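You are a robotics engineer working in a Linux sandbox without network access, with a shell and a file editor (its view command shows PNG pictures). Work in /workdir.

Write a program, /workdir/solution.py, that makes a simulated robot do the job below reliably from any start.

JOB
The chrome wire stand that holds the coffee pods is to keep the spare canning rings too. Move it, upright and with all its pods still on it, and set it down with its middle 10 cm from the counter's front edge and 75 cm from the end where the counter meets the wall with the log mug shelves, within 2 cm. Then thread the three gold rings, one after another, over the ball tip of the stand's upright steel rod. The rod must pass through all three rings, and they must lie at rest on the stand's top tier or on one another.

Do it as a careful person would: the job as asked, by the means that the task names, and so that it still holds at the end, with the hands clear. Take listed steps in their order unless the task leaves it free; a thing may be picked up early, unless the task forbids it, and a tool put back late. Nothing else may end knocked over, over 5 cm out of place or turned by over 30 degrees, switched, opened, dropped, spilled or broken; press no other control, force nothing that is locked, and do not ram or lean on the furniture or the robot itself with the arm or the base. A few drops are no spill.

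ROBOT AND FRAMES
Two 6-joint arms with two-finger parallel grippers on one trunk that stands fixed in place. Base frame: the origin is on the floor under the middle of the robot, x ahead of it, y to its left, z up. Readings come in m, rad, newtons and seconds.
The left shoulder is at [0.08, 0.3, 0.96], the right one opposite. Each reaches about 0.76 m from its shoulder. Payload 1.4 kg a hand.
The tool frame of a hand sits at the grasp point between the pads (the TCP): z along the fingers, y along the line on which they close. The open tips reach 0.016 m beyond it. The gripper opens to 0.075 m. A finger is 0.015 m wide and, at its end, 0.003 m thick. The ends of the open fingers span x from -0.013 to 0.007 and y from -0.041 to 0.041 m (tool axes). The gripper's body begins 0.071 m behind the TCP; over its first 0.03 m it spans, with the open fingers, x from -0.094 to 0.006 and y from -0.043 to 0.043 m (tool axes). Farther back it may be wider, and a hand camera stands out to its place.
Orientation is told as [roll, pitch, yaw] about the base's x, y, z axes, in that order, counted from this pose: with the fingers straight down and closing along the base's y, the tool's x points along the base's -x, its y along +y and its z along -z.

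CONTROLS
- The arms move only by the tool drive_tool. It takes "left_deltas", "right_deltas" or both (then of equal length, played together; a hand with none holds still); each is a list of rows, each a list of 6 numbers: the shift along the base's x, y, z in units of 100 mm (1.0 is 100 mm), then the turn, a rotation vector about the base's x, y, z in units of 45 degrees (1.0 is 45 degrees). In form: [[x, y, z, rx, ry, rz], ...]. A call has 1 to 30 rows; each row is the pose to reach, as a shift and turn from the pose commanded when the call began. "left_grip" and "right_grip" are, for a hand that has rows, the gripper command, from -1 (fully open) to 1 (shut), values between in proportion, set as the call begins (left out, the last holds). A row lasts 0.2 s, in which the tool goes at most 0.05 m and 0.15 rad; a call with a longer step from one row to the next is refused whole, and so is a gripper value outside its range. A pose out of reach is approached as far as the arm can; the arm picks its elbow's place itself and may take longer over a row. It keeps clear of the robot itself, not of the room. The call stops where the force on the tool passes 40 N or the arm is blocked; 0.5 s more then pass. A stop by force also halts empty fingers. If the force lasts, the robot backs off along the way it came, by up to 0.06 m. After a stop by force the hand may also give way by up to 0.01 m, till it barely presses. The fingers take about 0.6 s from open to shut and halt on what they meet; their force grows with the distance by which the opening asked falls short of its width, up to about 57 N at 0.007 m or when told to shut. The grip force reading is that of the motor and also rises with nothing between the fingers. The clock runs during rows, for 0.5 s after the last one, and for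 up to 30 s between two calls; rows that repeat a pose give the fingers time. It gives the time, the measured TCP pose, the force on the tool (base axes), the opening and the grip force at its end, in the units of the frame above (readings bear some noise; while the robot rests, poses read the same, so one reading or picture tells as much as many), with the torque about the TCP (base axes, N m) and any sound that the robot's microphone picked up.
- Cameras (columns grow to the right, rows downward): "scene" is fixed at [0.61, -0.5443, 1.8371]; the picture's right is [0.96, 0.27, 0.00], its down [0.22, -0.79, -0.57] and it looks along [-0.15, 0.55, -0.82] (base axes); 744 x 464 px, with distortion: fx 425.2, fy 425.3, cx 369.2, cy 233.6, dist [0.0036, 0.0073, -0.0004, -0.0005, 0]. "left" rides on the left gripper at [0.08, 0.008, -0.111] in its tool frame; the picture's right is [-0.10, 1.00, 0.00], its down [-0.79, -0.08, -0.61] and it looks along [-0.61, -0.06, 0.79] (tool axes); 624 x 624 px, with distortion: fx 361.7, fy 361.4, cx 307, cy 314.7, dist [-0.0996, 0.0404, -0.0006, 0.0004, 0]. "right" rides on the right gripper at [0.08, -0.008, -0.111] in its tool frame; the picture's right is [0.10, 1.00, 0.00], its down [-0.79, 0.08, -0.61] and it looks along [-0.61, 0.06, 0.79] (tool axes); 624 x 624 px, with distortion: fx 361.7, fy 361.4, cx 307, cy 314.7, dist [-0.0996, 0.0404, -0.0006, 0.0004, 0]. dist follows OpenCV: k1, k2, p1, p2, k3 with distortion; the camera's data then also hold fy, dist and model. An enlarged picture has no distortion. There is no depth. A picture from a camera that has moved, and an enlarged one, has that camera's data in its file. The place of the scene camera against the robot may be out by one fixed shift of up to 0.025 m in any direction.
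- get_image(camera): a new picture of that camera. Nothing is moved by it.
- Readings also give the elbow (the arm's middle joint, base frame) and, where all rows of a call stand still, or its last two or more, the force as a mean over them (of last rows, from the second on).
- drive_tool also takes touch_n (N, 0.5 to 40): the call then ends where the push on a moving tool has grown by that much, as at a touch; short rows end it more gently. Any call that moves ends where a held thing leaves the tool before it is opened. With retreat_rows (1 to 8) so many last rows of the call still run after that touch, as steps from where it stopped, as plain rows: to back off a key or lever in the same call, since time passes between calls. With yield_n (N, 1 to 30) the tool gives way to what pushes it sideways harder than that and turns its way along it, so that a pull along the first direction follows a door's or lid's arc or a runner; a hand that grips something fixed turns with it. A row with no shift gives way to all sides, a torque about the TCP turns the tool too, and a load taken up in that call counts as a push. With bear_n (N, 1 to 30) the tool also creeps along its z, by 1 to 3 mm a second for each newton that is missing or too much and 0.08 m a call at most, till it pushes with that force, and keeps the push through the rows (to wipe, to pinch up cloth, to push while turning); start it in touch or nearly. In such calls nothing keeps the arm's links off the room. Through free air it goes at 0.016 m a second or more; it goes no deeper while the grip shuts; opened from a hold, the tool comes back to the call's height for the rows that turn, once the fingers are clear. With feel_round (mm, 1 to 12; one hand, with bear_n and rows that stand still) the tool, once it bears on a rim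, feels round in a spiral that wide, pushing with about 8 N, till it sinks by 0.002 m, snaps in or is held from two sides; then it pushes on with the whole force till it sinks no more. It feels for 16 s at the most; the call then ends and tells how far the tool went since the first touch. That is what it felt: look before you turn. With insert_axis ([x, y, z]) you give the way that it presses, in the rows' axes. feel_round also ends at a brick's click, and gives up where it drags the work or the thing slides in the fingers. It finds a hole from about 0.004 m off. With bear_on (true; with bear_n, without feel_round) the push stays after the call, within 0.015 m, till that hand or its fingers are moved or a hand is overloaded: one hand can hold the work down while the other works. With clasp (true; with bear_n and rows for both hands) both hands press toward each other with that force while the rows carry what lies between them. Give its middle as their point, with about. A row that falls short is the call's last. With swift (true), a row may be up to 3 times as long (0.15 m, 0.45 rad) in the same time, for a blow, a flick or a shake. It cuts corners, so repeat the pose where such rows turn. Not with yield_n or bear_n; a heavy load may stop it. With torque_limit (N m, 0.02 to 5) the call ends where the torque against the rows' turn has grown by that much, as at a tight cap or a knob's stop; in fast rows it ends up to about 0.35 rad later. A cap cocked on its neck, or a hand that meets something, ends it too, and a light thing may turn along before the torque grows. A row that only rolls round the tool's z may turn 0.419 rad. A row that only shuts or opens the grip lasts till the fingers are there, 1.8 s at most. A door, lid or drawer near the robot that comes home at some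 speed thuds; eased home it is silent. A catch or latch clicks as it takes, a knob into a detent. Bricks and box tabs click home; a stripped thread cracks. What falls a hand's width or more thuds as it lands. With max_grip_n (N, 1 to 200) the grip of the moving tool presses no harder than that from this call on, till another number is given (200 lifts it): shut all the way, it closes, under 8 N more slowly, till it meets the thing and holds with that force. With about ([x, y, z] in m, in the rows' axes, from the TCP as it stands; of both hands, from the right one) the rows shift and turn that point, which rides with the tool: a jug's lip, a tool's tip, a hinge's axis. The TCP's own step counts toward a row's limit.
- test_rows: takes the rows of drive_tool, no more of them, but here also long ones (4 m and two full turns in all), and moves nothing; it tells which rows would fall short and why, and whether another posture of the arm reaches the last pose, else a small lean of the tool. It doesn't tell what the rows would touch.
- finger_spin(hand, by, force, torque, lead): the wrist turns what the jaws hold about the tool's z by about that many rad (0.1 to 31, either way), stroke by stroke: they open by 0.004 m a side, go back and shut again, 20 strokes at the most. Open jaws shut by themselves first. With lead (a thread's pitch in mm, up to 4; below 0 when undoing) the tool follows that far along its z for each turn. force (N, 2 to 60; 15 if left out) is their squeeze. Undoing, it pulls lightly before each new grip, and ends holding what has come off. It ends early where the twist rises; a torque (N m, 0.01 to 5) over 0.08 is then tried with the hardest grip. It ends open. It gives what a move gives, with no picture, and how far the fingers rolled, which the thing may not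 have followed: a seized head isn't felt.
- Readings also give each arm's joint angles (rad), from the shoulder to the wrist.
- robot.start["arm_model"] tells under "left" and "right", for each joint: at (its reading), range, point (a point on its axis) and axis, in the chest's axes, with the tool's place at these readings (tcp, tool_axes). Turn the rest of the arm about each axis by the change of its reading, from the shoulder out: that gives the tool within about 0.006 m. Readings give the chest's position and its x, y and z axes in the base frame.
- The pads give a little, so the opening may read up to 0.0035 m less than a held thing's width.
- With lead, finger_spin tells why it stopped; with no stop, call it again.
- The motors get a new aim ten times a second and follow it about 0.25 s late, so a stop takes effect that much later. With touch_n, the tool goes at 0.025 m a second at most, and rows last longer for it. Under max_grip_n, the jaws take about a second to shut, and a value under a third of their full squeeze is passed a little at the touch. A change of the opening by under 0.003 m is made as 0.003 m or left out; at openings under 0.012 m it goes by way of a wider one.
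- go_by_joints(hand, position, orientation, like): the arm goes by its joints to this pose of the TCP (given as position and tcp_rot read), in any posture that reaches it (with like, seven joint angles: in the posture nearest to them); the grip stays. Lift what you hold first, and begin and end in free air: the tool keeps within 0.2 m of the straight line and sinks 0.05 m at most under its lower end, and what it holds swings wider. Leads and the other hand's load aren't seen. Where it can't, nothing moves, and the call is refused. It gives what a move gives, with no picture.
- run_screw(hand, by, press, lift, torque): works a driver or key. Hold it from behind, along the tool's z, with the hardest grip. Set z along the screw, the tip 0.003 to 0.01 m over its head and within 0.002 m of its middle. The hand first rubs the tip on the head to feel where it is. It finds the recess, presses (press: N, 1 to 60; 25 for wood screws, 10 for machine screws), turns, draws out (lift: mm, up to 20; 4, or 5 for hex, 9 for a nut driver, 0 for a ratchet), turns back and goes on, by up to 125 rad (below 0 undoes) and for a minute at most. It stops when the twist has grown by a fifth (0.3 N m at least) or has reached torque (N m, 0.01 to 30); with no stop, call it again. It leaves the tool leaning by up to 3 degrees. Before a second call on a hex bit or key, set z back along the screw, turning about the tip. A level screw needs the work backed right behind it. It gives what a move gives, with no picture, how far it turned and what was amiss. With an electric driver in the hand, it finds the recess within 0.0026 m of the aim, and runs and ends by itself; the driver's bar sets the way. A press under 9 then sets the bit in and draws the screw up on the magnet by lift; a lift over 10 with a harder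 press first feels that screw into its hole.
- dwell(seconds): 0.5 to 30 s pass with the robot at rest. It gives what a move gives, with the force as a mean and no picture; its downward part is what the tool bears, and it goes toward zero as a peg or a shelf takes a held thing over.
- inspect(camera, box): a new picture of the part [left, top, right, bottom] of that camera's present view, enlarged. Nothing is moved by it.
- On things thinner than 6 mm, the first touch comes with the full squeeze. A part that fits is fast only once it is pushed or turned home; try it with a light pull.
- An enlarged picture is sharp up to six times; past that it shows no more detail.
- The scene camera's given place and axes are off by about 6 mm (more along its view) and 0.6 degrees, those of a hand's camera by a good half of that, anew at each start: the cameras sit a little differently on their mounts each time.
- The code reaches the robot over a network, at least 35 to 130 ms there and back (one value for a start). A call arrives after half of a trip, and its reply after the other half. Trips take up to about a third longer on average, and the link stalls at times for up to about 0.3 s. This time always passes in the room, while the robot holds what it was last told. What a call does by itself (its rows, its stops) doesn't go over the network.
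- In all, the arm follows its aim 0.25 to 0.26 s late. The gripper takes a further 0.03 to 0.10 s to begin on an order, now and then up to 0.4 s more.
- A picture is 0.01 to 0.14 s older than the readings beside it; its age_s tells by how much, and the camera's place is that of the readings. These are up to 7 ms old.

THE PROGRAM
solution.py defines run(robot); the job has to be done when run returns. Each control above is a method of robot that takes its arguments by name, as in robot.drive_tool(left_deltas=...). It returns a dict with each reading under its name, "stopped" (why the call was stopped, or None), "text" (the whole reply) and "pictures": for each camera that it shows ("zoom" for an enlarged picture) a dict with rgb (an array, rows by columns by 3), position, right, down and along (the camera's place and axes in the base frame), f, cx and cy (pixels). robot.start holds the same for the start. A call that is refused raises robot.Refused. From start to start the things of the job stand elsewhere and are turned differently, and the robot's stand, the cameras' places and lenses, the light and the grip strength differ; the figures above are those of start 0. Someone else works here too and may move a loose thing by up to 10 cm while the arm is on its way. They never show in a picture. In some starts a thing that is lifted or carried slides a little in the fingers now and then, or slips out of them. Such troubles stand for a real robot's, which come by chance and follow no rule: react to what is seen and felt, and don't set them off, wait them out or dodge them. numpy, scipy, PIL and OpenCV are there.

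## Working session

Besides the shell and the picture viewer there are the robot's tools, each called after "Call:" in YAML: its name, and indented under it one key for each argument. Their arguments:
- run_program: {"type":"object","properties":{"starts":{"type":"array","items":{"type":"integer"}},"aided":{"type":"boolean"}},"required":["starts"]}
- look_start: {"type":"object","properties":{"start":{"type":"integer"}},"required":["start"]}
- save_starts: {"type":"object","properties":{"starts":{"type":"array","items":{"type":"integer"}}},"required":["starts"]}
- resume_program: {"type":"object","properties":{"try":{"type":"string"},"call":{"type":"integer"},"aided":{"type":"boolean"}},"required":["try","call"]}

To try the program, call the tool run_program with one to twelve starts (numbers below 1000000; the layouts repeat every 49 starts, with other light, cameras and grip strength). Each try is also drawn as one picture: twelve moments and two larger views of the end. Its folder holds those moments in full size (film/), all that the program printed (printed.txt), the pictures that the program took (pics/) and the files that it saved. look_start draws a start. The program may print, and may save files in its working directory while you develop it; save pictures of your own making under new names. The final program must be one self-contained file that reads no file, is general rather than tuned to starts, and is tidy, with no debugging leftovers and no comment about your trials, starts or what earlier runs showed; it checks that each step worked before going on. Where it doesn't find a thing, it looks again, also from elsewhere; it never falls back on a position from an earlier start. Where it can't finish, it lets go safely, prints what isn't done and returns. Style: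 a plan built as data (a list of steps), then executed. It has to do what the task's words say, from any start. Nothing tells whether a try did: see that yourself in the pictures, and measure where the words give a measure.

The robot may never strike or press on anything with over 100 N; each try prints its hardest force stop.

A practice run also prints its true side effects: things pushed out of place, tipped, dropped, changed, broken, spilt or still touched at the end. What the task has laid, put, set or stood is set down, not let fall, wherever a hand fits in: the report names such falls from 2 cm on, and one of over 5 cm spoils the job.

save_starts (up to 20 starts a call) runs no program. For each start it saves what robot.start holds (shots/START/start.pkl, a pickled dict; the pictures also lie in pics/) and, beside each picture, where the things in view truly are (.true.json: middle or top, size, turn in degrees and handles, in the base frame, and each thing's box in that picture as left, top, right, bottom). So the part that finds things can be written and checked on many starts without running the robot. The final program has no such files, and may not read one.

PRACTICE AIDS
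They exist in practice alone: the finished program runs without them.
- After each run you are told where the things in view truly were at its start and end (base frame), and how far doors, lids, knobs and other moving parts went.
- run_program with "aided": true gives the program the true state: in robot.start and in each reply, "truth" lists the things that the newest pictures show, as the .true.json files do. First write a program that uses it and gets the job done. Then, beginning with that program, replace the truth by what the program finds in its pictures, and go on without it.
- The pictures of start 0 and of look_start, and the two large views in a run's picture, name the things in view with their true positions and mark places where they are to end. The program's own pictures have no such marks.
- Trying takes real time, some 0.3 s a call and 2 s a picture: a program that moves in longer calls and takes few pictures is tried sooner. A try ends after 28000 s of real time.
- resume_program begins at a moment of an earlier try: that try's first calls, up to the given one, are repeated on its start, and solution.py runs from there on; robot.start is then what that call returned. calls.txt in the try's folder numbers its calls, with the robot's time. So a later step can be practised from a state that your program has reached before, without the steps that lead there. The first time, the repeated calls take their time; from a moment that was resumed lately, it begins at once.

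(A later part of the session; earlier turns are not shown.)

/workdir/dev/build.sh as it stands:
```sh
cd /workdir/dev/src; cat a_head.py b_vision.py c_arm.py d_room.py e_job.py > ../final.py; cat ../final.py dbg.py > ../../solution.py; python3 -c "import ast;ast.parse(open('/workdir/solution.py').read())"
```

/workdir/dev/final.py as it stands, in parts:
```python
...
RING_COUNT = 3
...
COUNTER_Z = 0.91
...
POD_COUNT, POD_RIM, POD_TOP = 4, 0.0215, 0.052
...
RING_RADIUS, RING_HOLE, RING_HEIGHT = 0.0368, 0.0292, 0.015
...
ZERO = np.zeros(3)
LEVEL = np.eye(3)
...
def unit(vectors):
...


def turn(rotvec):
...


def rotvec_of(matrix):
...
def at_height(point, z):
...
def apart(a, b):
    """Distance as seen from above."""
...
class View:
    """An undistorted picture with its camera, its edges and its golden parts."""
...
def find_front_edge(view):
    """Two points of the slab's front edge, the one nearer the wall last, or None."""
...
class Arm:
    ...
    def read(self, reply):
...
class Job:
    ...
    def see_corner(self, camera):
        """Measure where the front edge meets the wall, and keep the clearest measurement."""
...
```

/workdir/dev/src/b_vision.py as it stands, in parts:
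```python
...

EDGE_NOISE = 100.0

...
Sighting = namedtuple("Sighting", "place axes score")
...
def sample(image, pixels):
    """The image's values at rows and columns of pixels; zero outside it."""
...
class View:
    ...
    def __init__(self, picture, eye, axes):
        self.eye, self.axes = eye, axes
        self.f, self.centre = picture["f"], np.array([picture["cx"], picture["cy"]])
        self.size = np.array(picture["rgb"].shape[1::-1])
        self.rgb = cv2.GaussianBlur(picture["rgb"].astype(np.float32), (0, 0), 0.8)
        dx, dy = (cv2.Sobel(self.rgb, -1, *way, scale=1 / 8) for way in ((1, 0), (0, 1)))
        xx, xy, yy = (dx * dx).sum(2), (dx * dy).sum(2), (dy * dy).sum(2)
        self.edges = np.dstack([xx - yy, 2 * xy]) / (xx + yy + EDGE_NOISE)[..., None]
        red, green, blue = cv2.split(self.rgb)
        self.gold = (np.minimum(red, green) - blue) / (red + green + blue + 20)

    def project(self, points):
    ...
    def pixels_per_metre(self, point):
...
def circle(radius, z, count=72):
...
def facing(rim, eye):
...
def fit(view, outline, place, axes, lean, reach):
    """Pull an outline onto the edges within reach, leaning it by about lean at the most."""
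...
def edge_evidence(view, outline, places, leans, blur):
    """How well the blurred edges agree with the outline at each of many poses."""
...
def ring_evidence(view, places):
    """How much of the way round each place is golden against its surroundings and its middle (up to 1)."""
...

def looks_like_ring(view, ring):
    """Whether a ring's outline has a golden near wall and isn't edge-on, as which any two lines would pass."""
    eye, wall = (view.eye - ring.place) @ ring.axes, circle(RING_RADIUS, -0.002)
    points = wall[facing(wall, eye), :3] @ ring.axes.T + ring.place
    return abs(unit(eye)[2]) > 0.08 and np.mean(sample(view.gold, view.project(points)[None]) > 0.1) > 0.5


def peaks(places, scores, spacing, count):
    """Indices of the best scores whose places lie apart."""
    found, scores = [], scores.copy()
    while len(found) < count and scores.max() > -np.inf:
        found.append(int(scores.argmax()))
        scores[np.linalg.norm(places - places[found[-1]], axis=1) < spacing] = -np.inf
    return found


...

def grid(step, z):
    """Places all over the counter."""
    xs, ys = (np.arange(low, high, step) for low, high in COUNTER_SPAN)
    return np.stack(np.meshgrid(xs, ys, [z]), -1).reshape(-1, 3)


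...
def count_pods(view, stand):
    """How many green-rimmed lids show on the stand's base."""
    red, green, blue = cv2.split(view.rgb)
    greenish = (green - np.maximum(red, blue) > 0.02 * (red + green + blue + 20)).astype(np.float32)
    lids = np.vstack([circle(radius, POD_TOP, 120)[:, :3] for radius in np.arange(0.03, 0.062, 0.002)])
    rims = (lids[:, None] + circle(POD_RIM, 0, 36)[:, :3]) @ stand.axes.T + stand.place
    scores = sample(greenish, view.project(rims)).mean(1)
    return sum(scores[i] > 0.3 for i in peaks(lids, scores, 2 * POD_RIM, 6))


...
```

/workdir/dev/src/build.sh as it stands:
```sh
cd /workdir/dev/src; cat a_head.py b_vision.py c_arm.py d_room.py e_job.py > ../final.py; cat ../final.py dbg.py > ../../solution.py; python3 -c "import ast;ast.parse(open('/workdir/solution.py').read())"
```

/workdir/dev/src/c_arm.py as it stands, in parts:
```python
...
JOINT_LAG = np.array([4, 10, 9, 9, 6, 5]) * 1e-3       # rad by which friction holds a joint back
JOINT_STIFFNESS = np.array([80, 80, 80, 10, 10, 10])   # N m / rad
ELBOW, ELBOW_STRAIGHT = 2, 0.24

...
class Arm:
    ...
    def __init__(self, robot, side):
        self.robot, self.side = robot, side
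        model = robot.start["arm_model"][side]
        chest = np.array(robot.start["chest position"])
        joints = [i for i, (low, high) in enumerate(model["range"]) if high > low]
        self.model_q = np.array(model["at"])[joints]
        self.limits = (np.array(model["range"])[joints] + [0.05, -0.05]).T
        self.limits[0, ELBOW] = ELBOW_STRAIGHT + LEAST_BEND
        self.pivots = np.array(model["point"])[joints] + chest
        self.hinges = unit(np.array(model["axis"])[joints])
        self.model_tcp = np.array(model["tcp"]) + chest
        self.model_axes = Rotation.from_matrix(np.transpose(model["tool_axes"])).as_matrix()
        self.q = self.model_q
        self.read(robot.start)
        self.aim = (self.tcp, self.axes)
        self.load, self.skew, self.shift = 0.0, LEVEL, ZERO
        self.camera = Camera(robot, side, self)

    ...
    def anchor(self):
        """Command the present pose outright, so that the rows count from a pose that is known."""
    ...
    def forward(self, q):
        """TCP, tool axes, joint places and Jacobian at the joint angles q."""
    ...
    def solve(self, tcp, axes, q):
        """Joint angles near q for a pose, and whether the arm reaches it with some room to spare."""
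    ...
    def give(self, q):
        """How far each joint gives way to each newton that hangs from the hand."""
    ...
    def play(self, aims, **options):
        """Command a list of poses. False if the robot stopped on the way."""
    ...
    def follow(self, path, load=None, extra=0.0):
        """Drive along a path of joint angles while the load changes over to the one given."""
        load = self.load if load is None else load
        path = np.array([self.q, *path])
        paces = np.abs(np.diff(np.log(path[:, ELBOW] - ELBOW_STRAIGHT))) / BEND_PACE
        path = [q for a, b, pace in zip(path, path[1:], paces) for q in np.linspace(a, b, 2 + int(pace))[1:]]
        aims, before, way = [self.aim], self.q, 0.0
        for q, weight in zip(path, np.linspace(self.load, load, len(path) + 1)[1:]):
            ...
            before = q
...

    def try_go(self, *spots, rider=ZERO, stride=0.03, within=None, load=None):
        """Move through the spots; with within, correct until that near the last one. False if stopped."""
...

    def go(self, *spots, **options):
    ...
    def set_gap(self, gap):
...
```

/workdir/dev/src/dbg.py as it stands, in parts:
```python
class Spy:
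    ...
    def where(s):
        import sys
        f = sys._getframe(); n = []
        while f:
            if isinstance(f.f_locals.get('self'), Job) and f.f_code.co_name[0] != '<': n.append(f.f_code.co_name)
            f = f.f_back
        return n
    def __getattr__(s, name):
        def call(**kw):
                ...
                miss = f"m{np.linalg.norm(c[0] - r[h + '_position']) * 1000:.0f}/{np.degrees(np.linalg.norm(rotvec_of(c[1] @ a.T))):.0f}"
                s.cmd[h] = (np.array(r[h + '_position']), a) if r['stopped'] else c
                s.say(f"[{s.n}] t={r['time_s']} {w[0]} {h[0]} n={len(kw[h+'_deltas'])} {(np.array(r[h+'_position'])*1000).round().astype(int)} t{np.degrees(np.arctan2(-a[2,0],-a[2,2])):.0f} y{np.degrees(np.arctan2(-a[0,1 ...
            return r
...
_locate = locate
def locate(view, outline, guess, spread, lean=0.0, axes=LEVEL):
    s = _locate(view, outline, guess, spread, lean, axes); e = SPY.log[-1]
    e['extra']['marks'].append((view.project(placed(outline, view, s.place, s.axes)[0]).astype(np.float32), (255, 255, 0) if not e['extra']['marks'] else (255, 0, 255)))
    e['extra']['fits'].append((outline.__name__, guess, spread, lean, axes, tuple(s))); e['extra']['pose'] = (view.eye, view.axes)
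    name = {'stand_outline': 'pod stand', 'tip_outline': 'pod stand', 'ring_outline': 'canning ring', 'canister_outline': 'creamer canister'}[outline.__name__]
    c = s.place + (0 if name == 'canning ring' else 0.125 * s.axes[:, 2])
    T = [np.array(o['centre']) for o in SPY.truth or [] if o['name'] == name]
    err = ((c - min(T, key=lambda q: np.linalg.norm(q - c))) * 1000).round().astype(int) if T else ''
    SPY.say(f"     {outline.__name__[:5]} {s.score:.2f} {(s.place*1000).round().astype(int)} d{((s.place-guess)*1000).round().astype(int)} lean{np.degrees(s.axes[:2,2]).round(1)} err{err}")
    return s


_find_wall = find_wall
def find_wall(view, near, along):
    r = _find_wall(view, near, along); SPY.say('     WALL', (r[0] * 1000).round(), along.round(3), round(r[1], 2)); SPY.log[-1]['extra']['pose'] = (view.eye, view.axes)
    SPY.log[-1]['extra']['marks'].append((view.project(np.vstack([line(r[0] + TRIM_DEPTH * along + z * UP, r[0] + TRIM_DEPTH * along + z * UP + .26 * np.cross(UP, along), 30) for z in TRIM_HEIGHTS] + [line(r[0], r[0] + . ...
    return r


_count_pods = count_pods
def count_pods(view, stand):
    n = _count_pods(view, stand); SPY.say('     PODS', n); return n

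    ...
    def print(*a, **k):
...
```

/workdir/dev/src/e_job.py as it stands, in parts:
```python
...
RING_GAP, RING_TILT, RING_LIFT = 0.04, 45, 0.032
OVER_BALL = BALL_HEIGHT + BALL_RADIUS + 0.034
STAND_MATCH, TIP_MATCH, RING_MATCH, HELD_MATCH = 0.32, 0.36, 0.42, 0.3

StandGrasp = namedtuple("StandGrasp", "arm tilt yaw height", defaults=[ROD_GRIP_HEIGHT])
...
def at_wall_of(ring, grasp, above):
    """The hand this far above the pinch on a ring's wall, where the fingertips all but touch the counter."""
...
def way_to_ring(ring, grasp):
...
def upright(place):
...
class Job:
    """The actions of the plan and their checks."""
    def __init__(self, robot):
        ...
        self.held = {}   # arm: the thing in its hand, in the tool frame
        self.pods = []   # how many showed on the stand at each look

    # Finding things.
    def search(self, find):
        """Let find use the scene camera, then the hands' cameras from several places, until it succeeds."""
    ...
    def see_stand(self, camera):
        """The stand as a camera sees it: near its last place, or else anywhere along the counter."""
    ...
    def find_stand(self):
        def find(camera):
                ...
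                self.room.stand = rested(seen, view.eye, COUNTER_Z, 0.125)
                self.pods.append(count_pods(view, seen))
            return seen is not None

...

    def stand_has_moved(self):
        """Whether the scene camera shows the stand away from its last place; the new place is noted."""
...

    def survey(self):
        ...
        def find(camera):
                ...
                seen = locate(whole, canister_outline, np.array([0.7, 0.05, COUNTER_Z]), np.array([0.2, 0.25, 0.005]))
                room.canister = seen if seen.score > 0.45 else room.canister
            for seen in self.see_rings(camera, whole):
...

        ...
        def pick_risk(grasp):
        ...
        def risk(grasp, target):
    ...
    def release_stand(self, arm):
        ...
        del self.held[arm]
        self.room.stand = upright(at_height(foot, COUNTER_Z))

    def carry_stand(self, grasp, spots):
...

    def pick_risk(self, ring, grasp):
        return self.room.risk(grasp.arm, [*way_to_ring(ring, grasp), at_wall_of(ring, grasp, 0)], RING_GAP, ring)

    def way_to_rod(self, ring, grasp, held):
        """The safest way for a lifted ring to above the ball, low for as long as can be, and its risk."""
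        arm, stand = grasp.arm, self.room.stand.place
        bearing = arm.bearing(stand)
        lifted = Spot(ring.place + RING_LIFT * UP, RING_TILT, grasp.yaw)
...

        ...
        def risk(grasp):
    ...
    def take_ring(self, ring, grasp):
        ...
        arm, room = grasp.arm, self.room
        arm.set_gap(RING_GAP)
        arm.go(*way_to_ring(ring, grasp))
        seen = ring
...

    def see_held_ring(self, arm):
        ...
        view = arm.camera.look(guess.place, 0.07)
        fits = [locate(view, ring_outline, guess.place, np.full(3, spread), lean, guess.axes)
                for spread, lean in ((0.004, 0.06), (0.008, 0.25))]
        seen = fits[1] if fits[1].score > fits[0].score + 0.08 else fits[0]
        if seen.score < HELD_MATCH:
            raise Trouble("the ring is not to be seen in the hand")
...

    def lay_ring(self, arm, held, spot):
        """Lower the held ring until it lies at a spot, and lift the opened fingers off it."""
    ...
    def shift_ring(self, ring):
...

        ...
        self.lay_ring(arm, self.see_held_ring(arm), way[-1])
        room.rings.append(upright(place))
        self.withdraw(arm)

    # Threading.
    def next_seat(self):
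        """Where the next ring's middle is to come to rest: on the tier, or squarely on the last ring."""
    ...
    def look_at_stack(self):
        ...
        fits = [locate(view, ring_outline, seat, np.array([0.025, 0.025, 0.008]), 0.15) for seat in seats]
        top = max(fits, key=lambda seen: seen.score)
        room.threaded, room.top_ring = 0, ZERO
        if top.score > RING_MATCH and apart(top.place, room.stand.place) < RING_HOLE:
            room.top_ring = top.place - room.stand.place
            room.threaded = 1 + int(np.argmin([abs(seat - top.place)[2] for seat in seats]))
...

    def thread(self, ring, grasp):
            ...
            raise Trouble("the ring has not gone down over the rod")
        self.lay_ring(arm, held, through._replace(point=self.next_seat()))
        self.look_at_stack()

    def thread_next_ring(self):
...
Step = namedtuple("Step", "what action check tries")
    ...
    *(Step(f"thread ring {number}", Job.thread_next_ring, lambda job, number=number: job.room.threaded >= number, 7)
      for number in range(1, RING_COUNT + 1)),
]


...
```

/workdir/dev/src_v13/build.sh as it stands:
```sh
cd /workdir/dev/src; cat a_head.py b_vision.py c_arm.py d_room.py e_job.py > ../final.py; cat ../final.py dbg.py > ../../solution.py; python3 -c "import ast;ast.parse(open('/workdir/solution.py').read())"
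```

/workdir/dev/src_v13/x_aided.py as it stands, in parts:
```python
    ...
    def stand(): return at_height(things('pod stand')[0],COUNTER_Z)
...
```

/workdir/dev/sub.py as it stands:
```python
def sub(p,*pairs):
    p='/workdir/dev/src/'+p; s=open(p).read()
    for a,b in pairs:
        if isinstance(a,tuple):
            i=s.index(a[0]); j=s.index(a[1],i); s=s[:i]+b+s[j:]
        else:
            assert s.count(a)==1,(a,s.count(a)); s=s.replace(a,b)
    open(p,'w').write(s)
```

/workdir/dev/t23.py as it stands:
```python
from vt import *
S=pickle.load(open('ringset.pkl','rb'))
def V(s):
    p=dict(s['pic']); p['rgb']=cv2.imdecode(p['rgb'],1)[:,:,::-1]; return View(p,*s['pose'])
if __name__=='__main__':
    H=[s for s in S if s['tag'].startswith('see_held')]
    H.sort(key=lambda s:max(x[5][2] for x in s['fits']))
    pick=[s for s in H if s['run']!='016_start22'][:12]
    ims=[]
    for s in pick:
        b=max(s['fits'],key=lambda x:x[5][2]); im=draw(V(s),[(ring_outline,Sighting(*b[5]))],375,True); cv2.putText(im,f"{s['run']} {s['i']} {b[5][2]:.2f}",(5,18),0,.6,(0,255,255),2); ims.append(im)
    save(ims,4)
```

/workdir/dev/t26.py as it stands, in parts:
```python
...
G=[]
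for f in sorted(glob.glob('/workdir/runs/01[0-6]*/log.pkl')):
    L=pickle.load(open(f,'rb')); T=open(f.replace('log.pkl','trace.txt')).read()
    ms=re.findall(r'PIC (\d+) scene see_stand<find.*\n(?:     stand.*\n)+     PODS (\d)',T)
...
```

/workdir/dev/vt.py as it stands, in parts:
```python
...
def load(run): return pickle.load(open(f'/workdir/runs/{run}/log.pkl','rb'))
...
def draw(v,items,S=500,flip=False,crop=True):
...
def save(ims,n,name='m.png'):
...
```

```bash
cd /workdir/dev; cp -r src src_v16; cat > e1.py <<'E'
from sub import sub
sub('b_vision.py',
('EDGE_NOISE = 100.0','EDGE_NOISE = 0.002'),
("        dx, dy = (cv2.Sobel(self.rgb, -1,","        dx, dy = (cv2.Sobel(np.log(self.rgb + 25), -1,"),
(('def looks_like_ring','def peaks'),'''def golden_wall(view, ring):
    """Whether a good part of a ring's near wall is golden."""
    wall = circle(RING_RADIUS, -0.002)
    points = wall[facing(wall, (view.eye - ring.place) @ ring.axes), :3] @ ring.axes.T + ring.place
    return np.mean(sample(view.gold, view.project(points)[None]) > 0.1) > 0.3


'''),
(('def locate(','def grid('),'''def locate(view, outline, guess, spread, lean=0.0, axes=LEVEL):
    """The best fit of an outline within about spread (along x, y, z) of a guess."""
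    def edge_on(place, axes):
        """Any two lines would pass for a ring seen edge-on, so a wide search leaves that out."""
        steepness = np.abs((unit(view.eye - place) * axes[..., 2]).sum(-1))
        return (steepness < 0.11) & (outline is ring_outline and np.max(spread) > 0.01)

    def plausible(seen):
        return (np.linalg.norm(seen.place - guess) < 2 * np.max(spread) + 0.003 and not edge_on(seen.place, seen.axes)
                and (outline is not ring_outline or golden_wall(view, seen)))

    draws = np.random.default_rng(0).uniform(-1, 1, (6000, 5))
    places = guess + spread * draws[:, :3]
    leans = turn(np.c_[lean * draws[:, 3:], np.zeros(len(draws))]) @ axes
    reach = max(0.002, 0.04 * np.max(spread))
    scores = edge_evidence(view, outline, places, leans.transpose(0, 2, 1), reach * view.pixels_per_metre(guess))
    starts = [(places[i], leans[i]) for i in peaks(places, scores - edge_on(places, leans), 3 * reach, 8)]
    fits = [fit(view, outline, *start, lean, 1.3 * reach) for start in [(guess, axes), *starts]]
    return max([Sighting(guess, axes, 0.0), *filter(plausible, fits)], key=lambda seen: seen.score)


'''),
(('    red, green, blue = cv2.split(view.rgb)\n    greenish','    rims = (lids'),'''    red, green, blue = cv2.split(view.rgb / np.sqrt(np.median(view.rgb, axis=(0, 1)) + 1))
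    greenish = np.float32(green > 1.1 * np.maximum(red, blue))
    lids = np.vstack([circle(radius, POD_TOP, 120)[:, :3] for radius in np.arange(0.03, 0.07, 0.002)])
'''),
('scores[i] > 0.3 for i in peaks(lids','scores[i] > 0.27 for i in peaks(lids'),
)
sub('c_arm.py',
('ELBOW, ELBOW_STRAIGHT = 2, 0.24','ELBOW, WRIST, ELBOW_STRAIGHT = 2, 3, 0.24'),
('''                self.aim = (self.tcp, self.axes)
                return False''','''                self.anchor()
                return False'''),
(('        aims, before, way = [self.aim], self.q, 0.0','    def try_go'),'''        aims, before, way = [self.aim], self.q, np.zeros(6)

        def aim_at(q, way, weight):
            tcp, axes = self.forward(q + JOINT_LAG * way + weight * self.give(q) + extra)[:2]
            last_tcp, last_axes = aims[-1]
            shift, swing = tcp - last_tcp, rotvec_of(axes @ last_axes.T)
            count = int(max(np.linalg.norm(shift) / 0.045, np.linalg.norm(swing) / 0.135)) + 1
            aims.extend((last_tcp + share * shift, turn(share * swing) @ last_axes)
                        for share in np.arange(1, count + 1) / count)

        for q, weight in zip(path, np.linspace(self.load, load, len(path) + 1)[1:]):
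            way = np.clip(way + (q - before) / 0.003, -1, 1)
            aim_at(q, way, weight)
            before = q
        # A loaded wrist is raised into place and then eased, so that its friction helps to hold the load.
        for push in (1, 1, 1, -1) if load else ():
            way[WRIST] = push * np.sign(self.give(before)[WRIST])
            aim_at(before, way, load)
        self.load = load
        return self.play(aims[1:] if load else aims[1:] + aims[-1:])

'''),
)
sub('e_job.py',
('0.32, 0.36, 0.42, 0.3\n','0.34, 0.4, 0.48, 0.38\n'),
('seen.score > 0.45 else','seen.score > 0.55 else'),
("        self.pods = []   # how many showed on the stand at each look\n","        self.pods = 0    # the most that have shown on the stand since it was last set down\n        self.attempts = []   # the grasps tried since a ring was last brought to its place, and where\n"),
("self.pods.append(count_pods(view, seen))","self.pods = max(self.pods, count_pods(view, seen))"),
("        self.room.stand = upright(at_height(foot, COUNTER_Z))\n","        self.room.stand, self.pods = upright(at_height(foot, COUNTER_Z)), 0\n"),
('''    def stand_has_moved(self):''','''    def look_at_pods(self):
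        def find(camera):
            seen, view = self.see_stand(camera)
            self.pods = max(self.pods, count_pods(view, seen) if seen else 0)
            return self.pods >= POD_COUNT

        self.search(find)

    def stand_has_moved(self):'''),
(('    def pick_risk(self, ring, grasp):','    def way_to_rod'),'''    def pick_risk(self, ring, grasp):
        """The risk of the way to a ring, and more for a hand and a grasp that have already failed there."""
        failed = sum(0.3 + 0.6 * (tried.side == grasp.side and abs(tried.yaw - grasp.yaw) < 6)
                     for tried, place in self.attempts if tried.arm is grasp.arm and apart(place, ring.place) < 0.02)
        return failed + self.room.risk(grasp.arm, [*way_to_ring(ring, grasp), at_wall_of(ring, grasp, 0)], RING_GAP, ring)

'''),
('''        arm.set_gap(RING_GAP)
        arm.go(*way_to_ring''','''        self.attempts.append((grasp, ring.place))
        arm.set_gap(RING_GAP)
        arm.go(*way_to_ring'''),
(('        fits = [locate(view, ring_outline, guess.place, np.full(3, spread)','        if seen.score < HELD_MATCH'),'''        seen = guess._replace(score=0.0)
        for spread, lean in ((0.004, 0.06), (0.008, 0.25), (0.02, 0.3)):
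            wider = locate(view, ring_outline, guess.place, np.full(3, spread), lean, guess.axes)
            seen = wider if wider.score > seen.score + 0.08 else seen
            if seen.score > 1.5 * HELD_MATCH:
                break
'''),
("        room.rings.append(upright(place))\n","        room.rings.append(upright(place))\n        self.attempts.clear()\n"),
("        self.lay_ring(arm, held, through._replace(point=self.next_seat()))\n","        self.lay_ring(arm, held, through._replace(point=self.next_seat()))\n        self.attempts.clear()\n"),
("""      for number in range(1, RING_COUNT + 1)),
""","""      for number in range(1, RING_COUNT + 1)),
    Step("see all the pods on the stand", Job.look_at_pods, lambda job: job.pods >= POD_COUNT, 1),
"""),
)
sub('dbg.py',
("""                s.cmd[h] = (np.array(r[h + '_position']), a) if r['stopped'] else c
""","""                import sys
                arm = sys._getframe(1).f_locals.get('self')
                if isinstance(arm, Arm) and arm.load:
                    qm = arm.solve(np.array(r[h + '_position']), a, arm.q)[0]; miss += f" w{(arm.solve(*c, qm)[0] - qm)[3]:.3f} L{arm.load:.1f}"
                s.cmd[h] = (np.array(r[h + '_position']), a) if r['stopped'] else c
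"""))
E
python3 e1.py; sh build.sh; cat > t28.py <<'E'
from vt import *
from t23 import S,V
np.set_printoptions(precision=2)
import collections
R=collections.defaultdict(list)
for k,s in enumerate(S):
    old=max(s['fits'],key=lambda x:x[5][2])[5]
    if k%4 and old[2]>.4: continue
    v=V(s); t=s['tag'].split('<')[0]; _,guess,spread,lean,axes,_=s['fits'][0]
    if t=='see_held_ring':
        seen=Sighting(guess,axes,0)
        for sp,le in ((0.004, 0.06), (0.008, 0.25), (0.02, 0.3)):
            w=locate(v,ring_outline,guess,np.full(3,sp),le,axes); seen=w if w.score>seen.score+.08 else seen
            if seen.score>.57: break
    else: seen=max((locate(v,ring_outline,*x[1:5]) for x in s['fits']),key=lambda q:q.score)
    d=np.linalg.norm(seen.place-old[0])*1000; R[t].append((seen.score,old[2]))
    if d>2.5 and max(seen.score,old[2])>.3 or (old[2]<.3)!=(seen.score<.36): print(s['run'],s['i'],t,round(old[2],2),round(seen.score,2),(seen.place-old[0])*1000,np.degrees(seen.axes[:2,2]),round(ring_evidence(v,seen.place[None])[0],2),flush=True)
for t,A in R.items(): print(t,np.sort(np.array(A)[:,0]))
E
time python3 t28.py
```

```text
010_start2 36 sight 0.29 0.44 [-0.69 -0.52 -0.17] [8.4  1.45] 0.44
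010_start2 52 see_held_ring 0.48 0.55 [ 6.55 16.5   3.75] [0.69 0.78] 0.73
012_start0 33 look_at_stack 0.39 0.0 [-10.83  32.5   -6.34] [0. 0.] 0.13
012_start1 33 look_at_stack 0.36 0.0 [-14.4   30.22 -15.98] [0. 0.] 0.33
012_start2 33 look_at_stack 0.33 0.0 [ 20.81 -29.29  -8.52] [0. 0.] 0.29
012_start2 54 see_held_ring 0.4 0.52 [-2.77  1.03  0.27] [1.44 1.05] 0.82
012_start3 34 look_at_stack 0.57 0.39 [ 29.98  59.91 -28.71] [-7.15  3.86] 0.09
013_start17 71 see_held_ring 0.44 0.64 [-2.23  3.36  0.73] [0.59 0.52] 0.65
013_start33 59 see_held_ring 0.26 0.66 [  4.68  -4.03 -17.05] [ 0.83 -1.02] 0.85
016_start10 43 see_held_ring 0.3 0.53 [ 1.4  -0.16 -8.72] [13.53  3.27] 0.54
016_start10 73 see_held_ring 0.0 0.63 [-9.15 -6.19  0.81] [-1.02 -0.77] 0.5
016_start10 89 see_held_ring 0.31 0.5 [-5.41 -0.4  -5.3 ] [12.6   2.32] 0.47
016_start22 63 see_held_ring 0.0 0.6 [-2.85 -4.71 -3.05] [2.55 1.6 ] 0.52
016_start22 73 see_held_ring 0.0 0.61 [-1.5  -2.27 -2.66] [2.25 2.  ] 0.48
016_start22 83 see_held_ring 0.0 0.61 [-3.66 -3.92 -2.23] [2.37 1.48] 0.5
016_start22 94 see_held_ring 0.0 0.66 [ 0.81 -2.02 -1.3 ] [-1.48 -0.65] 0.56
016_start22 104 see_held_ring 0.0 0.6 [-3.44 -3.89 -1.53] [1.89 1.05] 0.47
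016_start22 115 see_held_ring 0.0 0.65 [-3.1  -3.71 -1.88] [2.53 1.53] 0.51
016_start22 125 see_held_ring 0.0 0.64 [-1.49 -2.38 -3.48] [1.59 1.23] 0.49
016_start3 35 look_at_stack 0.0 0.34 [ -3.17  37.21 -14.29] [-2.22 -3.52] -0.0
016_start3 37 sight 0.0 0.78 [-0.4   0.75 -0.55] [0.09 0.  ] 0.95
016_start3 45 sight 0.0 0.76 [-5.13  1.16  0.52] [ 0.04 -0.05] 0.82
016_start3 70 sight 0.0 0.77 [-0.31 -0.19  0.98] [-0.01 -0.02] 0.68
016_start3 78 sight 0.0 0.78 [-1.49  0.72  1.07] [-0.07 -0.07] 0.72
016_start3 86 sight 0.0 0.78 [ 0.03  0.64 -0.04] [-0.13 -0.  ] 0.87
016_start3 94 sight 0.0 0.79 [-0.46 -0.19  0.9 ] [-0.04  0.  ] 0.7
016_start3 103 sight 0.0 0.78 [ 0.31 -0.62 -0.14] [0.09 0.05] 0.87
016_start3 111 sight 0.0 0.79 [-0.15 -0.27  0.71] [-0.14 -0.07] 0.59
016_start3 119 sight 0.0 0.78 [-1.43  1.37 -0.35] [-0.01  0.02] 0.81
sight [0.44 0.72 0.73 0.74 0.74 0.75 0.76 0.76 0.77 0.77 0.77 0.77 0.78 0.78 0.78 0.78 0.78 0.78 0.78 0.78 0.79 0.79 0.79 0.79 0.79 0.79 0.8  0.8  0.8  0.8  0.81 0.81 0.81 0.81 0.81 0.82 0.82 0.82 0.82
 0.82 0.82 0.82 0.82 0.83 0.83 0.83 0.83 0.83 0.84 0.84]
see_held_ring [0.47 0.5  0.5  0.51 0.52 0.52 0.52 0.52 0.53 0.53 0.53 0.55 0.55 0.55 0.55 0.55 0.55 0.56 0.57 0.57 0.57 0.57 0.57 0.58 0.58 0.58 0.59 0.59 0.6  0.6  0.6  0.61 0.61 0.61 0.62 0.63 0.63 0.63 0.63
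 0.63 0.64 0.64 0.64 0.65 0.65 0.65 0.65 0.66 0.66 0.66 0.66 0.66 0.66 0.66 0.67 0.67 0.68 0.68 0.69 0.69 0.7  0.7  0.7  0.7  0.71 0.71 0.72 0.72 0.73 0.74]
see_rings [0.   0.   0.   0.   0.   0.   0.15 0.15 0.16 0.16 0.18 0.18 0.18 0.18 0.18 0.2  0.21 0.21 0.22 0.22 0.22 0.23 0.78 0.79 0.81 0.82 0.82 0.83]
look_at_stack [0.   0.   0.   0.   0.   0.   0.   0.   0.   0.   0.   0.   0.34 0.39 0.73 0.73 0.74 0.74 0.75 0.77 0.77 0.77 0.79 0.82]
real	1m6.009s
user	1m3.406s
sys	0m3.359s
```

```bash
cd /workdir/dev; cat > t29.py <<'E'
from vt import *
from t23 import S,V
np.set_printoptions(precision=2)
ims=[]
for run,i in (('010_start2',52),('016_start10',43),('016_start10',89),('012_start3',34)):
    s=[s for s in S if (s['run'],s['i'])==(run,i)][0]; v=V(s); _,guess,spread,lean,axes,_=s['fits'][0]; print(s['tag'],s['truth'],guess,np.degrees(axes[:2,2]))
    if i==34: fits=[locate(v,ring_outline,*x[1:5]) for x in s['fits']]
    else: fits=[locate(v,ring_outline,guess,np.full(3,sp),le,axes) for sp,le in ((0.004, 0.06), (0.008, 0.25), (0.02, 0.3))]
    for f in fits:
        im=draw(v,[(ring_outline,f)],330,True); cv2.putText(im,f"{run} {i} {f.score:.2f}",(5,18),0,.6,(0,255,255),2); ims.append(im)
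save([ims[3*c+r] for r in range(3) for c in range(4)],4)
E
python3 t29.py
```

```text
see_held_ring<thread [(array([0.53, 0.13, 0.92]), 0), (array([ 0.55, -0.2 ,  1.1 ]), 0), (array([ 0.59, -0.45,  0.92]), 0)] [ 0.55 -0.2   1.1 ] [0.47 0.74]
see_held_ring<thread [(array([0.49, 0.16, 0.92]), 0), (array([ 0.55, -0.2 ,  1.1 ]), 1), (array([ 0.66, -0.34,  0.92]), 0)] [ 0.56 -0.19  1.1 ] [-0.65 -0.2 ]
see_held_ring<thread [(array([ 0.55, -0.2 ,  1.13]), 1), (array([ 0.55, -0.2 ,  1.09]), 0), (array([ 0.55, -0.2 ,  1.1 ]), 0)] [ 0.56 -0.19  1.13] [1.07 0.15]
look_at_stack<thread_next_ring [(array([0.61, 0.26, 0.92]), 0), (array([0.65, 0.03, 0.92]), 0), (array([ 0.69, -0.3 ,  0.92]), 0)] [ 0.6  -0.15  1.08] [0. 0.]Traceback (most recent call last):
  File "/workdir/dev/t29.py", line 11, in <module>
    save([ims[3*c+r] for r in range(3) for c in range(4)],4)
          ~~~^^^^^^^
IndexError: list index out of range
```

View /workdir/dev/m.png

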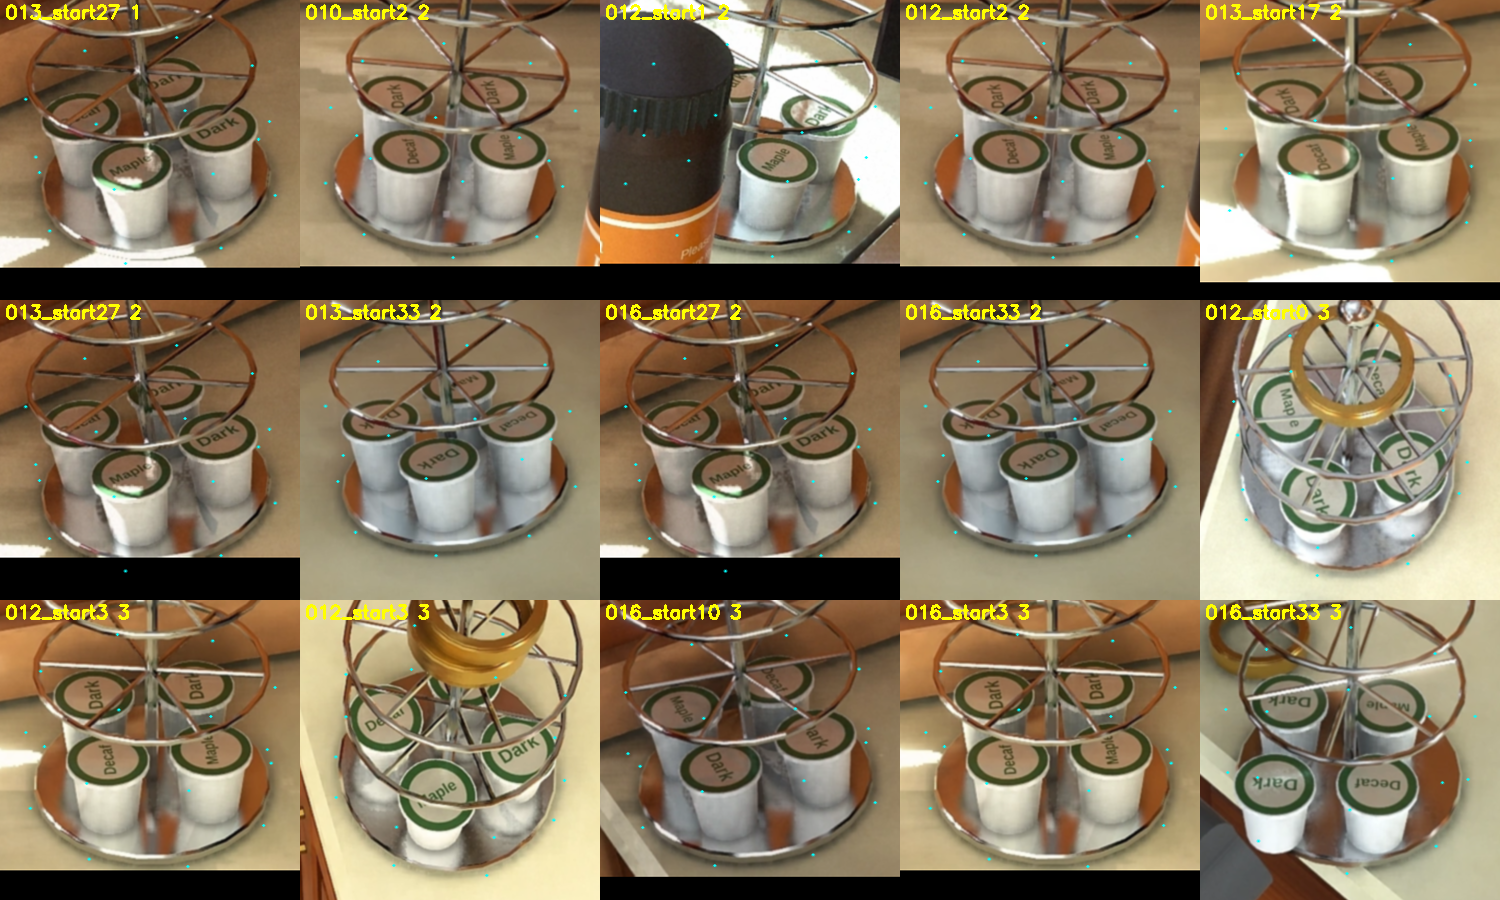

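```bash
cd /workdir/dev; sed -i "s/,('012_start3',34))/)/; s/range(3) for c in range(4)\],4)/range(3) for c in range(3)],3)/; s/330,True/400,True/" t29.py; python3 t29.py >/dev/null
```

```text
(no output)
```

View /workdir/dev/m.png

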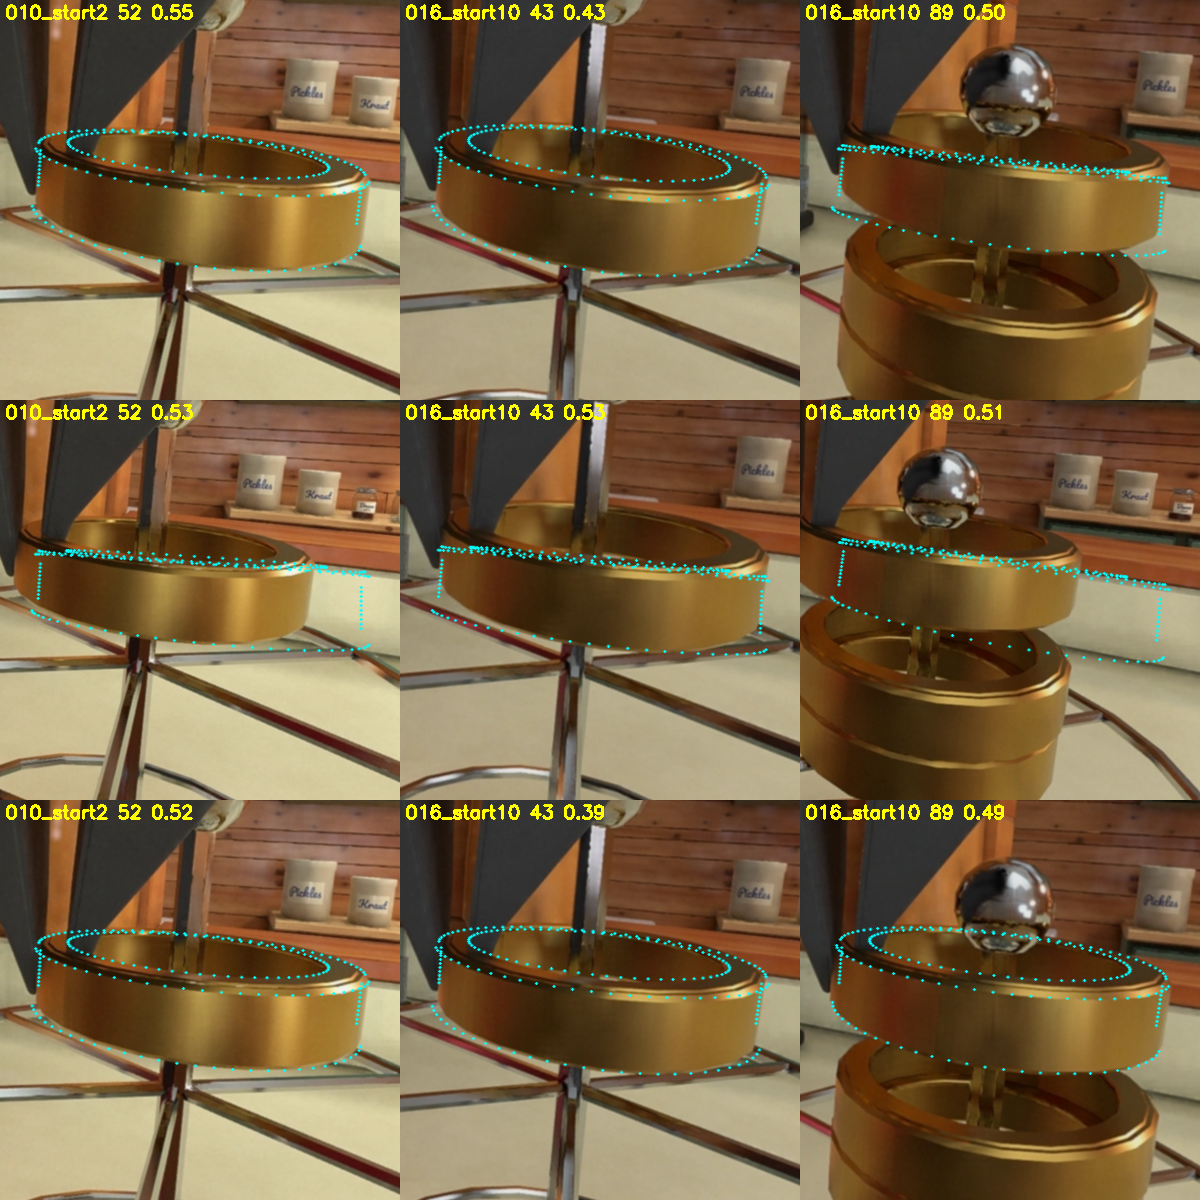

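```bash
cd /workdir/dev; python3 - <<'E'
from sub import sub
sub('b_vision.py',(('    def edge_on(place, axes):','    def plausible'),'''    def steepness(place, axes):
        return np.abs((unit(view.eye - place) * axes[..., 2]).sum(-1))

    def edge_on(*pose):
        """Any two lines would pass for a ring seen edge-on, so that counts only where it is expected."""
        return (steepness(*pose) < min(0.11, steepness(guess, axes) - 0.085)) & (outline is ring_outline)

'''))
E
sh build.sh; python3 t28.py | cut -c1-250
```

```text
010_start2 36 sight 0.29 0.44 [-0.69 -0.52 -0.17] [8.4  1.45] 0.44
010_start2 52 see_held_ring 0.48 0.55 [ 6.55 16.5   3.75] [0.69 0.78] 0.73
012_start0 33 look_at_stack 0.39 0.0 [-10.83  32.5   -6.34] [0. 0.] 0.13
012_start1 33 look_at_stack 0.36 0.0 [-14.4   30.22 -15.98] [0. 0.] 0.33
012_start2 33 look_at_stack 0.33 0.0 [ 20.81 -29.29  -8.52] [0. 0.] 0.29
012_start2 54 see_held_ring 0.4 0.52 [-2.77  1.03  0.27] [1.44 1.05] 0.82
012_start3 34 look_at_stack 0.57 0.39 [ 29.98  59.91 -28.71] [-7.15  3.86] 0.09
013_start17 71 see_held_ring 0.44 0.64 [-2.23  3.36  0.73] [0.59 0.52] 0.65
013_start33 59 see_held_ring 0.26 0.66 [  4.65  -4.02 -17.04] [ 0.84 -1.02] 0.85
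016_start10 43 see_held_ring 0.3 0.43 [ 3.41  0.56 -1.23] [-0.17  0.13] 0.86
016_start10 73 see_held_ring 0.0 0.63 [-9.15 -6.19  0.81] [-1.03 -0.77] 0.5
016_start22 63 see_held_ring 0.0 0.6 [-2.85 -4.71 -3.05] [2.55 1.6 ] 0.52
016_start22 73 see_held_ring 0.0 0.61 [-1.5  -2.27 -2.66] [2.25 2.  ] 0.48
016_start22 83 see_held_ring 0.0 0.61 [-3.66 -3.92 -2.23] [2.37 1.48] 0.5
016_start22 94 see_held_ring 0.0 0.66 [ 0.81 -2.02 -1.3 ] [-1.48 -0.65] 0.56
016_start22 104 see_held_ring 0.0 0.6 [-3.44 -3.89 -1.53] [1.89 1.05] 0.47
016_start22 115 see_held_ring 0.0 0.65 [-3.1  -3.71 -1.88] [2.53 1.53] 0.51
016_start22 125 see_held_ring 0.0 0.64 [-1.49 -2.38 -3.48] [1.59 1.23] 0.49
016_start3 35 look_at_stack 0.0 0.34 [ -3.17  37.21 -14.29] [-2.22 -3.52] -0.0
016_start3 37 sight 0.0 0.78 [-0.4   0.75 -0.55] [0.09 0.  ] 0.95
016_start3 45 sight 0.0 0.76 [-5.13  1.16  0.52] [ 0.04 -0.05] 0.82
016_start3 70 sight 0.0 0.77 [-0.31 -0.19  0.98] [-0.01 -0.02] 0.68
016_start3 78 sight 0.0 0.78 [-1.49  0.72  1.07] [-0.07 -0.07] 0.72
016_start3 86 sight 0.0 0.78 [ 0.03  0.64 -0.04] [-0.13 -0.  ] 0.87
016_start3 94 sight 0.0 0.79 [-0.46 -0.19  0.9 ] [-0.04  0.  ] 0.7
016_start3 103 sight 0.0 0.78 [ 0.31 -0.62 -0.14] [0.09 0.05] 0.87
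016_start3 111 sight 0.0 0.79 [-0.15 -0.27  0.71] [-0.14 -0.07] 0.59
016_start3 119 sight 0.0 0.78 [-1.43  1.37 -0.35] [-0.01  0.02] 0.81
sight [0.44 0.72 0.73 0.74 0.74 0.75 0.76 0.76 0.77 0.77 0.77 0.77 0.78 0.78 0.78 0.78 0.78 0.78 0.78 0.78 0.79 0.79 0.79 0.79 0.79 0.79 0.8  0.8  0.8  0.8  0.81 0.81 0.81 0.81 0.81 0.82 0.82 0.82 0.82
 0.82 0.82 0.82 0.82 0.83 0.83 0.83 0.83 0.83 0.84 0.84]
see_held_ring [0.43 0.47 0.49 0.5  0.51 0.52 0.52 0.52 0.52 0.53 0.53 0.55 0.55 0.55 0.55 0.55 0.55 0.56 0.57 0.57 0.57 0.57 0.57 0.58 0.58 0.58 0.59 0.59 0.6  0.6  0.6  0.61 0.61 0.61 0.62 0.63 0.63 0.63 0.63
 0.63 0.64 0.64 0.64 0.65 0.65 0.65 0.65 0.66 0.66 0.66 0.66 0.66 0.66 0.66 0.67 0.67 0.68 0.68 0.69 0.69 0.7  0.7  0.7  0.7  0.71 0.71 0.72 0.72 0.73 0.74]
see_rings [0.   0.   0.   0.   0.   0.   0.15 0.15 0.16 0.16 0.18 0.18 0.18 0.18 0.18 0.2  0.21 0.21 0.22 0.22 0.22 0.23 0.78 0.79 0.81 0.82 0.82 0.83]
look_at_stack [0.   0.   0.   0.   0.   0.   0.   0.   0.   0.   0.   0.   0.34 0.39 0.73 0.73 0.74 0.74 0.75 0.77 0.77 0.77 0.79 0.82]
```

```bash
cd /workdir/dev; cat > t30.py <<'E'
from vt import *
import re
np.set_printoptions(precision=1)
for f in sorted(glob.glob('/workdir/runs/01[0-6]*/log.pkl')):
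    L=pickle.load(open(f,'rb')); T=open(f.replace('log.pkl','trace.txt')).read(); out=[]
    for i,p,al,sc in re.findall(r'PIC (\d+) scene see_corner.*\n     WALL \[(.*?)\] \[(.*?)\] (\S+)',T)[:2]:
        e=L[int(i)]; p=np.array(p.split(),float)/1000; al=unit(np.array(al.split(),float)); q=dict(e['pic']); q['rgb']=cv2.imdecode(q['rgb'],1)[:,:,::-1]
        r=find_wall(View(q,*e['extra']['pose']),p+.0205*al,al); q=dict(L[int(i)-1]['pic']); q['rgb']=cv2.imdecode(q['rgb'],1)[:,:,::-1]
        ed=find_front_edge(View(q,*e['extra']['pose']))
        out.append((round(float((r[0]-p)@al*1000),1),sc,round(float(r[1]),2),round(float(np.cross(ed[0]-p,al)[2]*1000),1),round(float(np.cross(ed[1]-p,al)[2]*1000),1)))
    print(f.split('/')[-2],out)
E
python3 t30.py
```

```text
010_start2 [(-0.5, '0.6', 0.52, 0.1, -0.0), (0.5, '0.89', 0.84, -0.0, -0.1)]
012_start0 [(0.5, '0.43', 0.39, 0.0, -0.1), (-0.5, '0.89', 0.85, -0.0, -0.1)]
012_start1 [(-0.5, '0.24', 0.22, -0.8, -0.4), (0.5, '0.47', 0.42, -0.8, -0.4)]
012_start2 [(-0.5, '0.6', 0.51, 0.1, -0.0), (0.5, '0.94', 0.87, 0.1, -0.0)]
012_start3 [(0.5, '0.47', 0.44, 0.3, 0.0), (-0.5, '0.97', 0.88, 0.3, 0.0)]
013_start14 [(0.5, '0.88', 0.86, 0.0, 0.1)]
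013_start17 [(0.5, '0.63', 0.57, 0.7, 0.3), (-0.5, '0.92', 0.84, 0.7, 0.3)]
013_start22 [(0.5, '0.85', 0.8, -0.0, -0.0)]
013_start27 [(-0.5, '0.48', 0.41, 0.0, 0.4)]
013_start33 [(0.5, '0.72', 0.67, 0.0, 0.4), (-0.5, '0.92', 0.88, -1.0, -0.6)]
013_start9 [(-0.5, '0.5', 0.46, 0.1, 0.0)]
016_start10 [(0.5, '0.33', 0.3, -0.0, -0.4), (0.5, '0.92', 0.84, -0.0, -0.4)]
016_start22 [(0.5, '0.86', 0.8, -0.0, -0.0), (0.5, '0.95', 0.87, -0.0, -0.0)]
016_start27 [(-0.5, '0.49', 0.42, 0.0, 0.4), (-0.5, '0.95', 0.85, 0.0, 0.4)]
016_start3 [(0.5, '0.47', 0.43, 0.3, 0.0), (0.5, '0.98', 0.87, 0.3, 0.0)]
016_start33 [(0.5, '0.72', 0.68, 0.0, 0.4), (-0.5, '0.93', 0.87, 0.0, 0.4)]
016_start9 [(-0.5, '0.5', 0.46, 0.1, 0.0), (0.5, '0.87', 0.82, 0.1, 0.0)]
```

```bash
cd /workdir/dev; python3 - <<'E'
from sub import sub
sub('e_job.py',(('        top = max(fits, key=lambda seen: seen.score)','            room.top_ring = top.place'),'''        top = max(fits, key=lambda seen: seen.score * (apart(seen.place, room.stand.place) < RING_HOLE))
        room.threaded, room.top_ring = 0, ZERO
        if top.score > RING_MATCH and apart(top.place, room.stand.place) < RING_HOLE:
'''))
E
sh build.sh
```

```text
(no output)
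```

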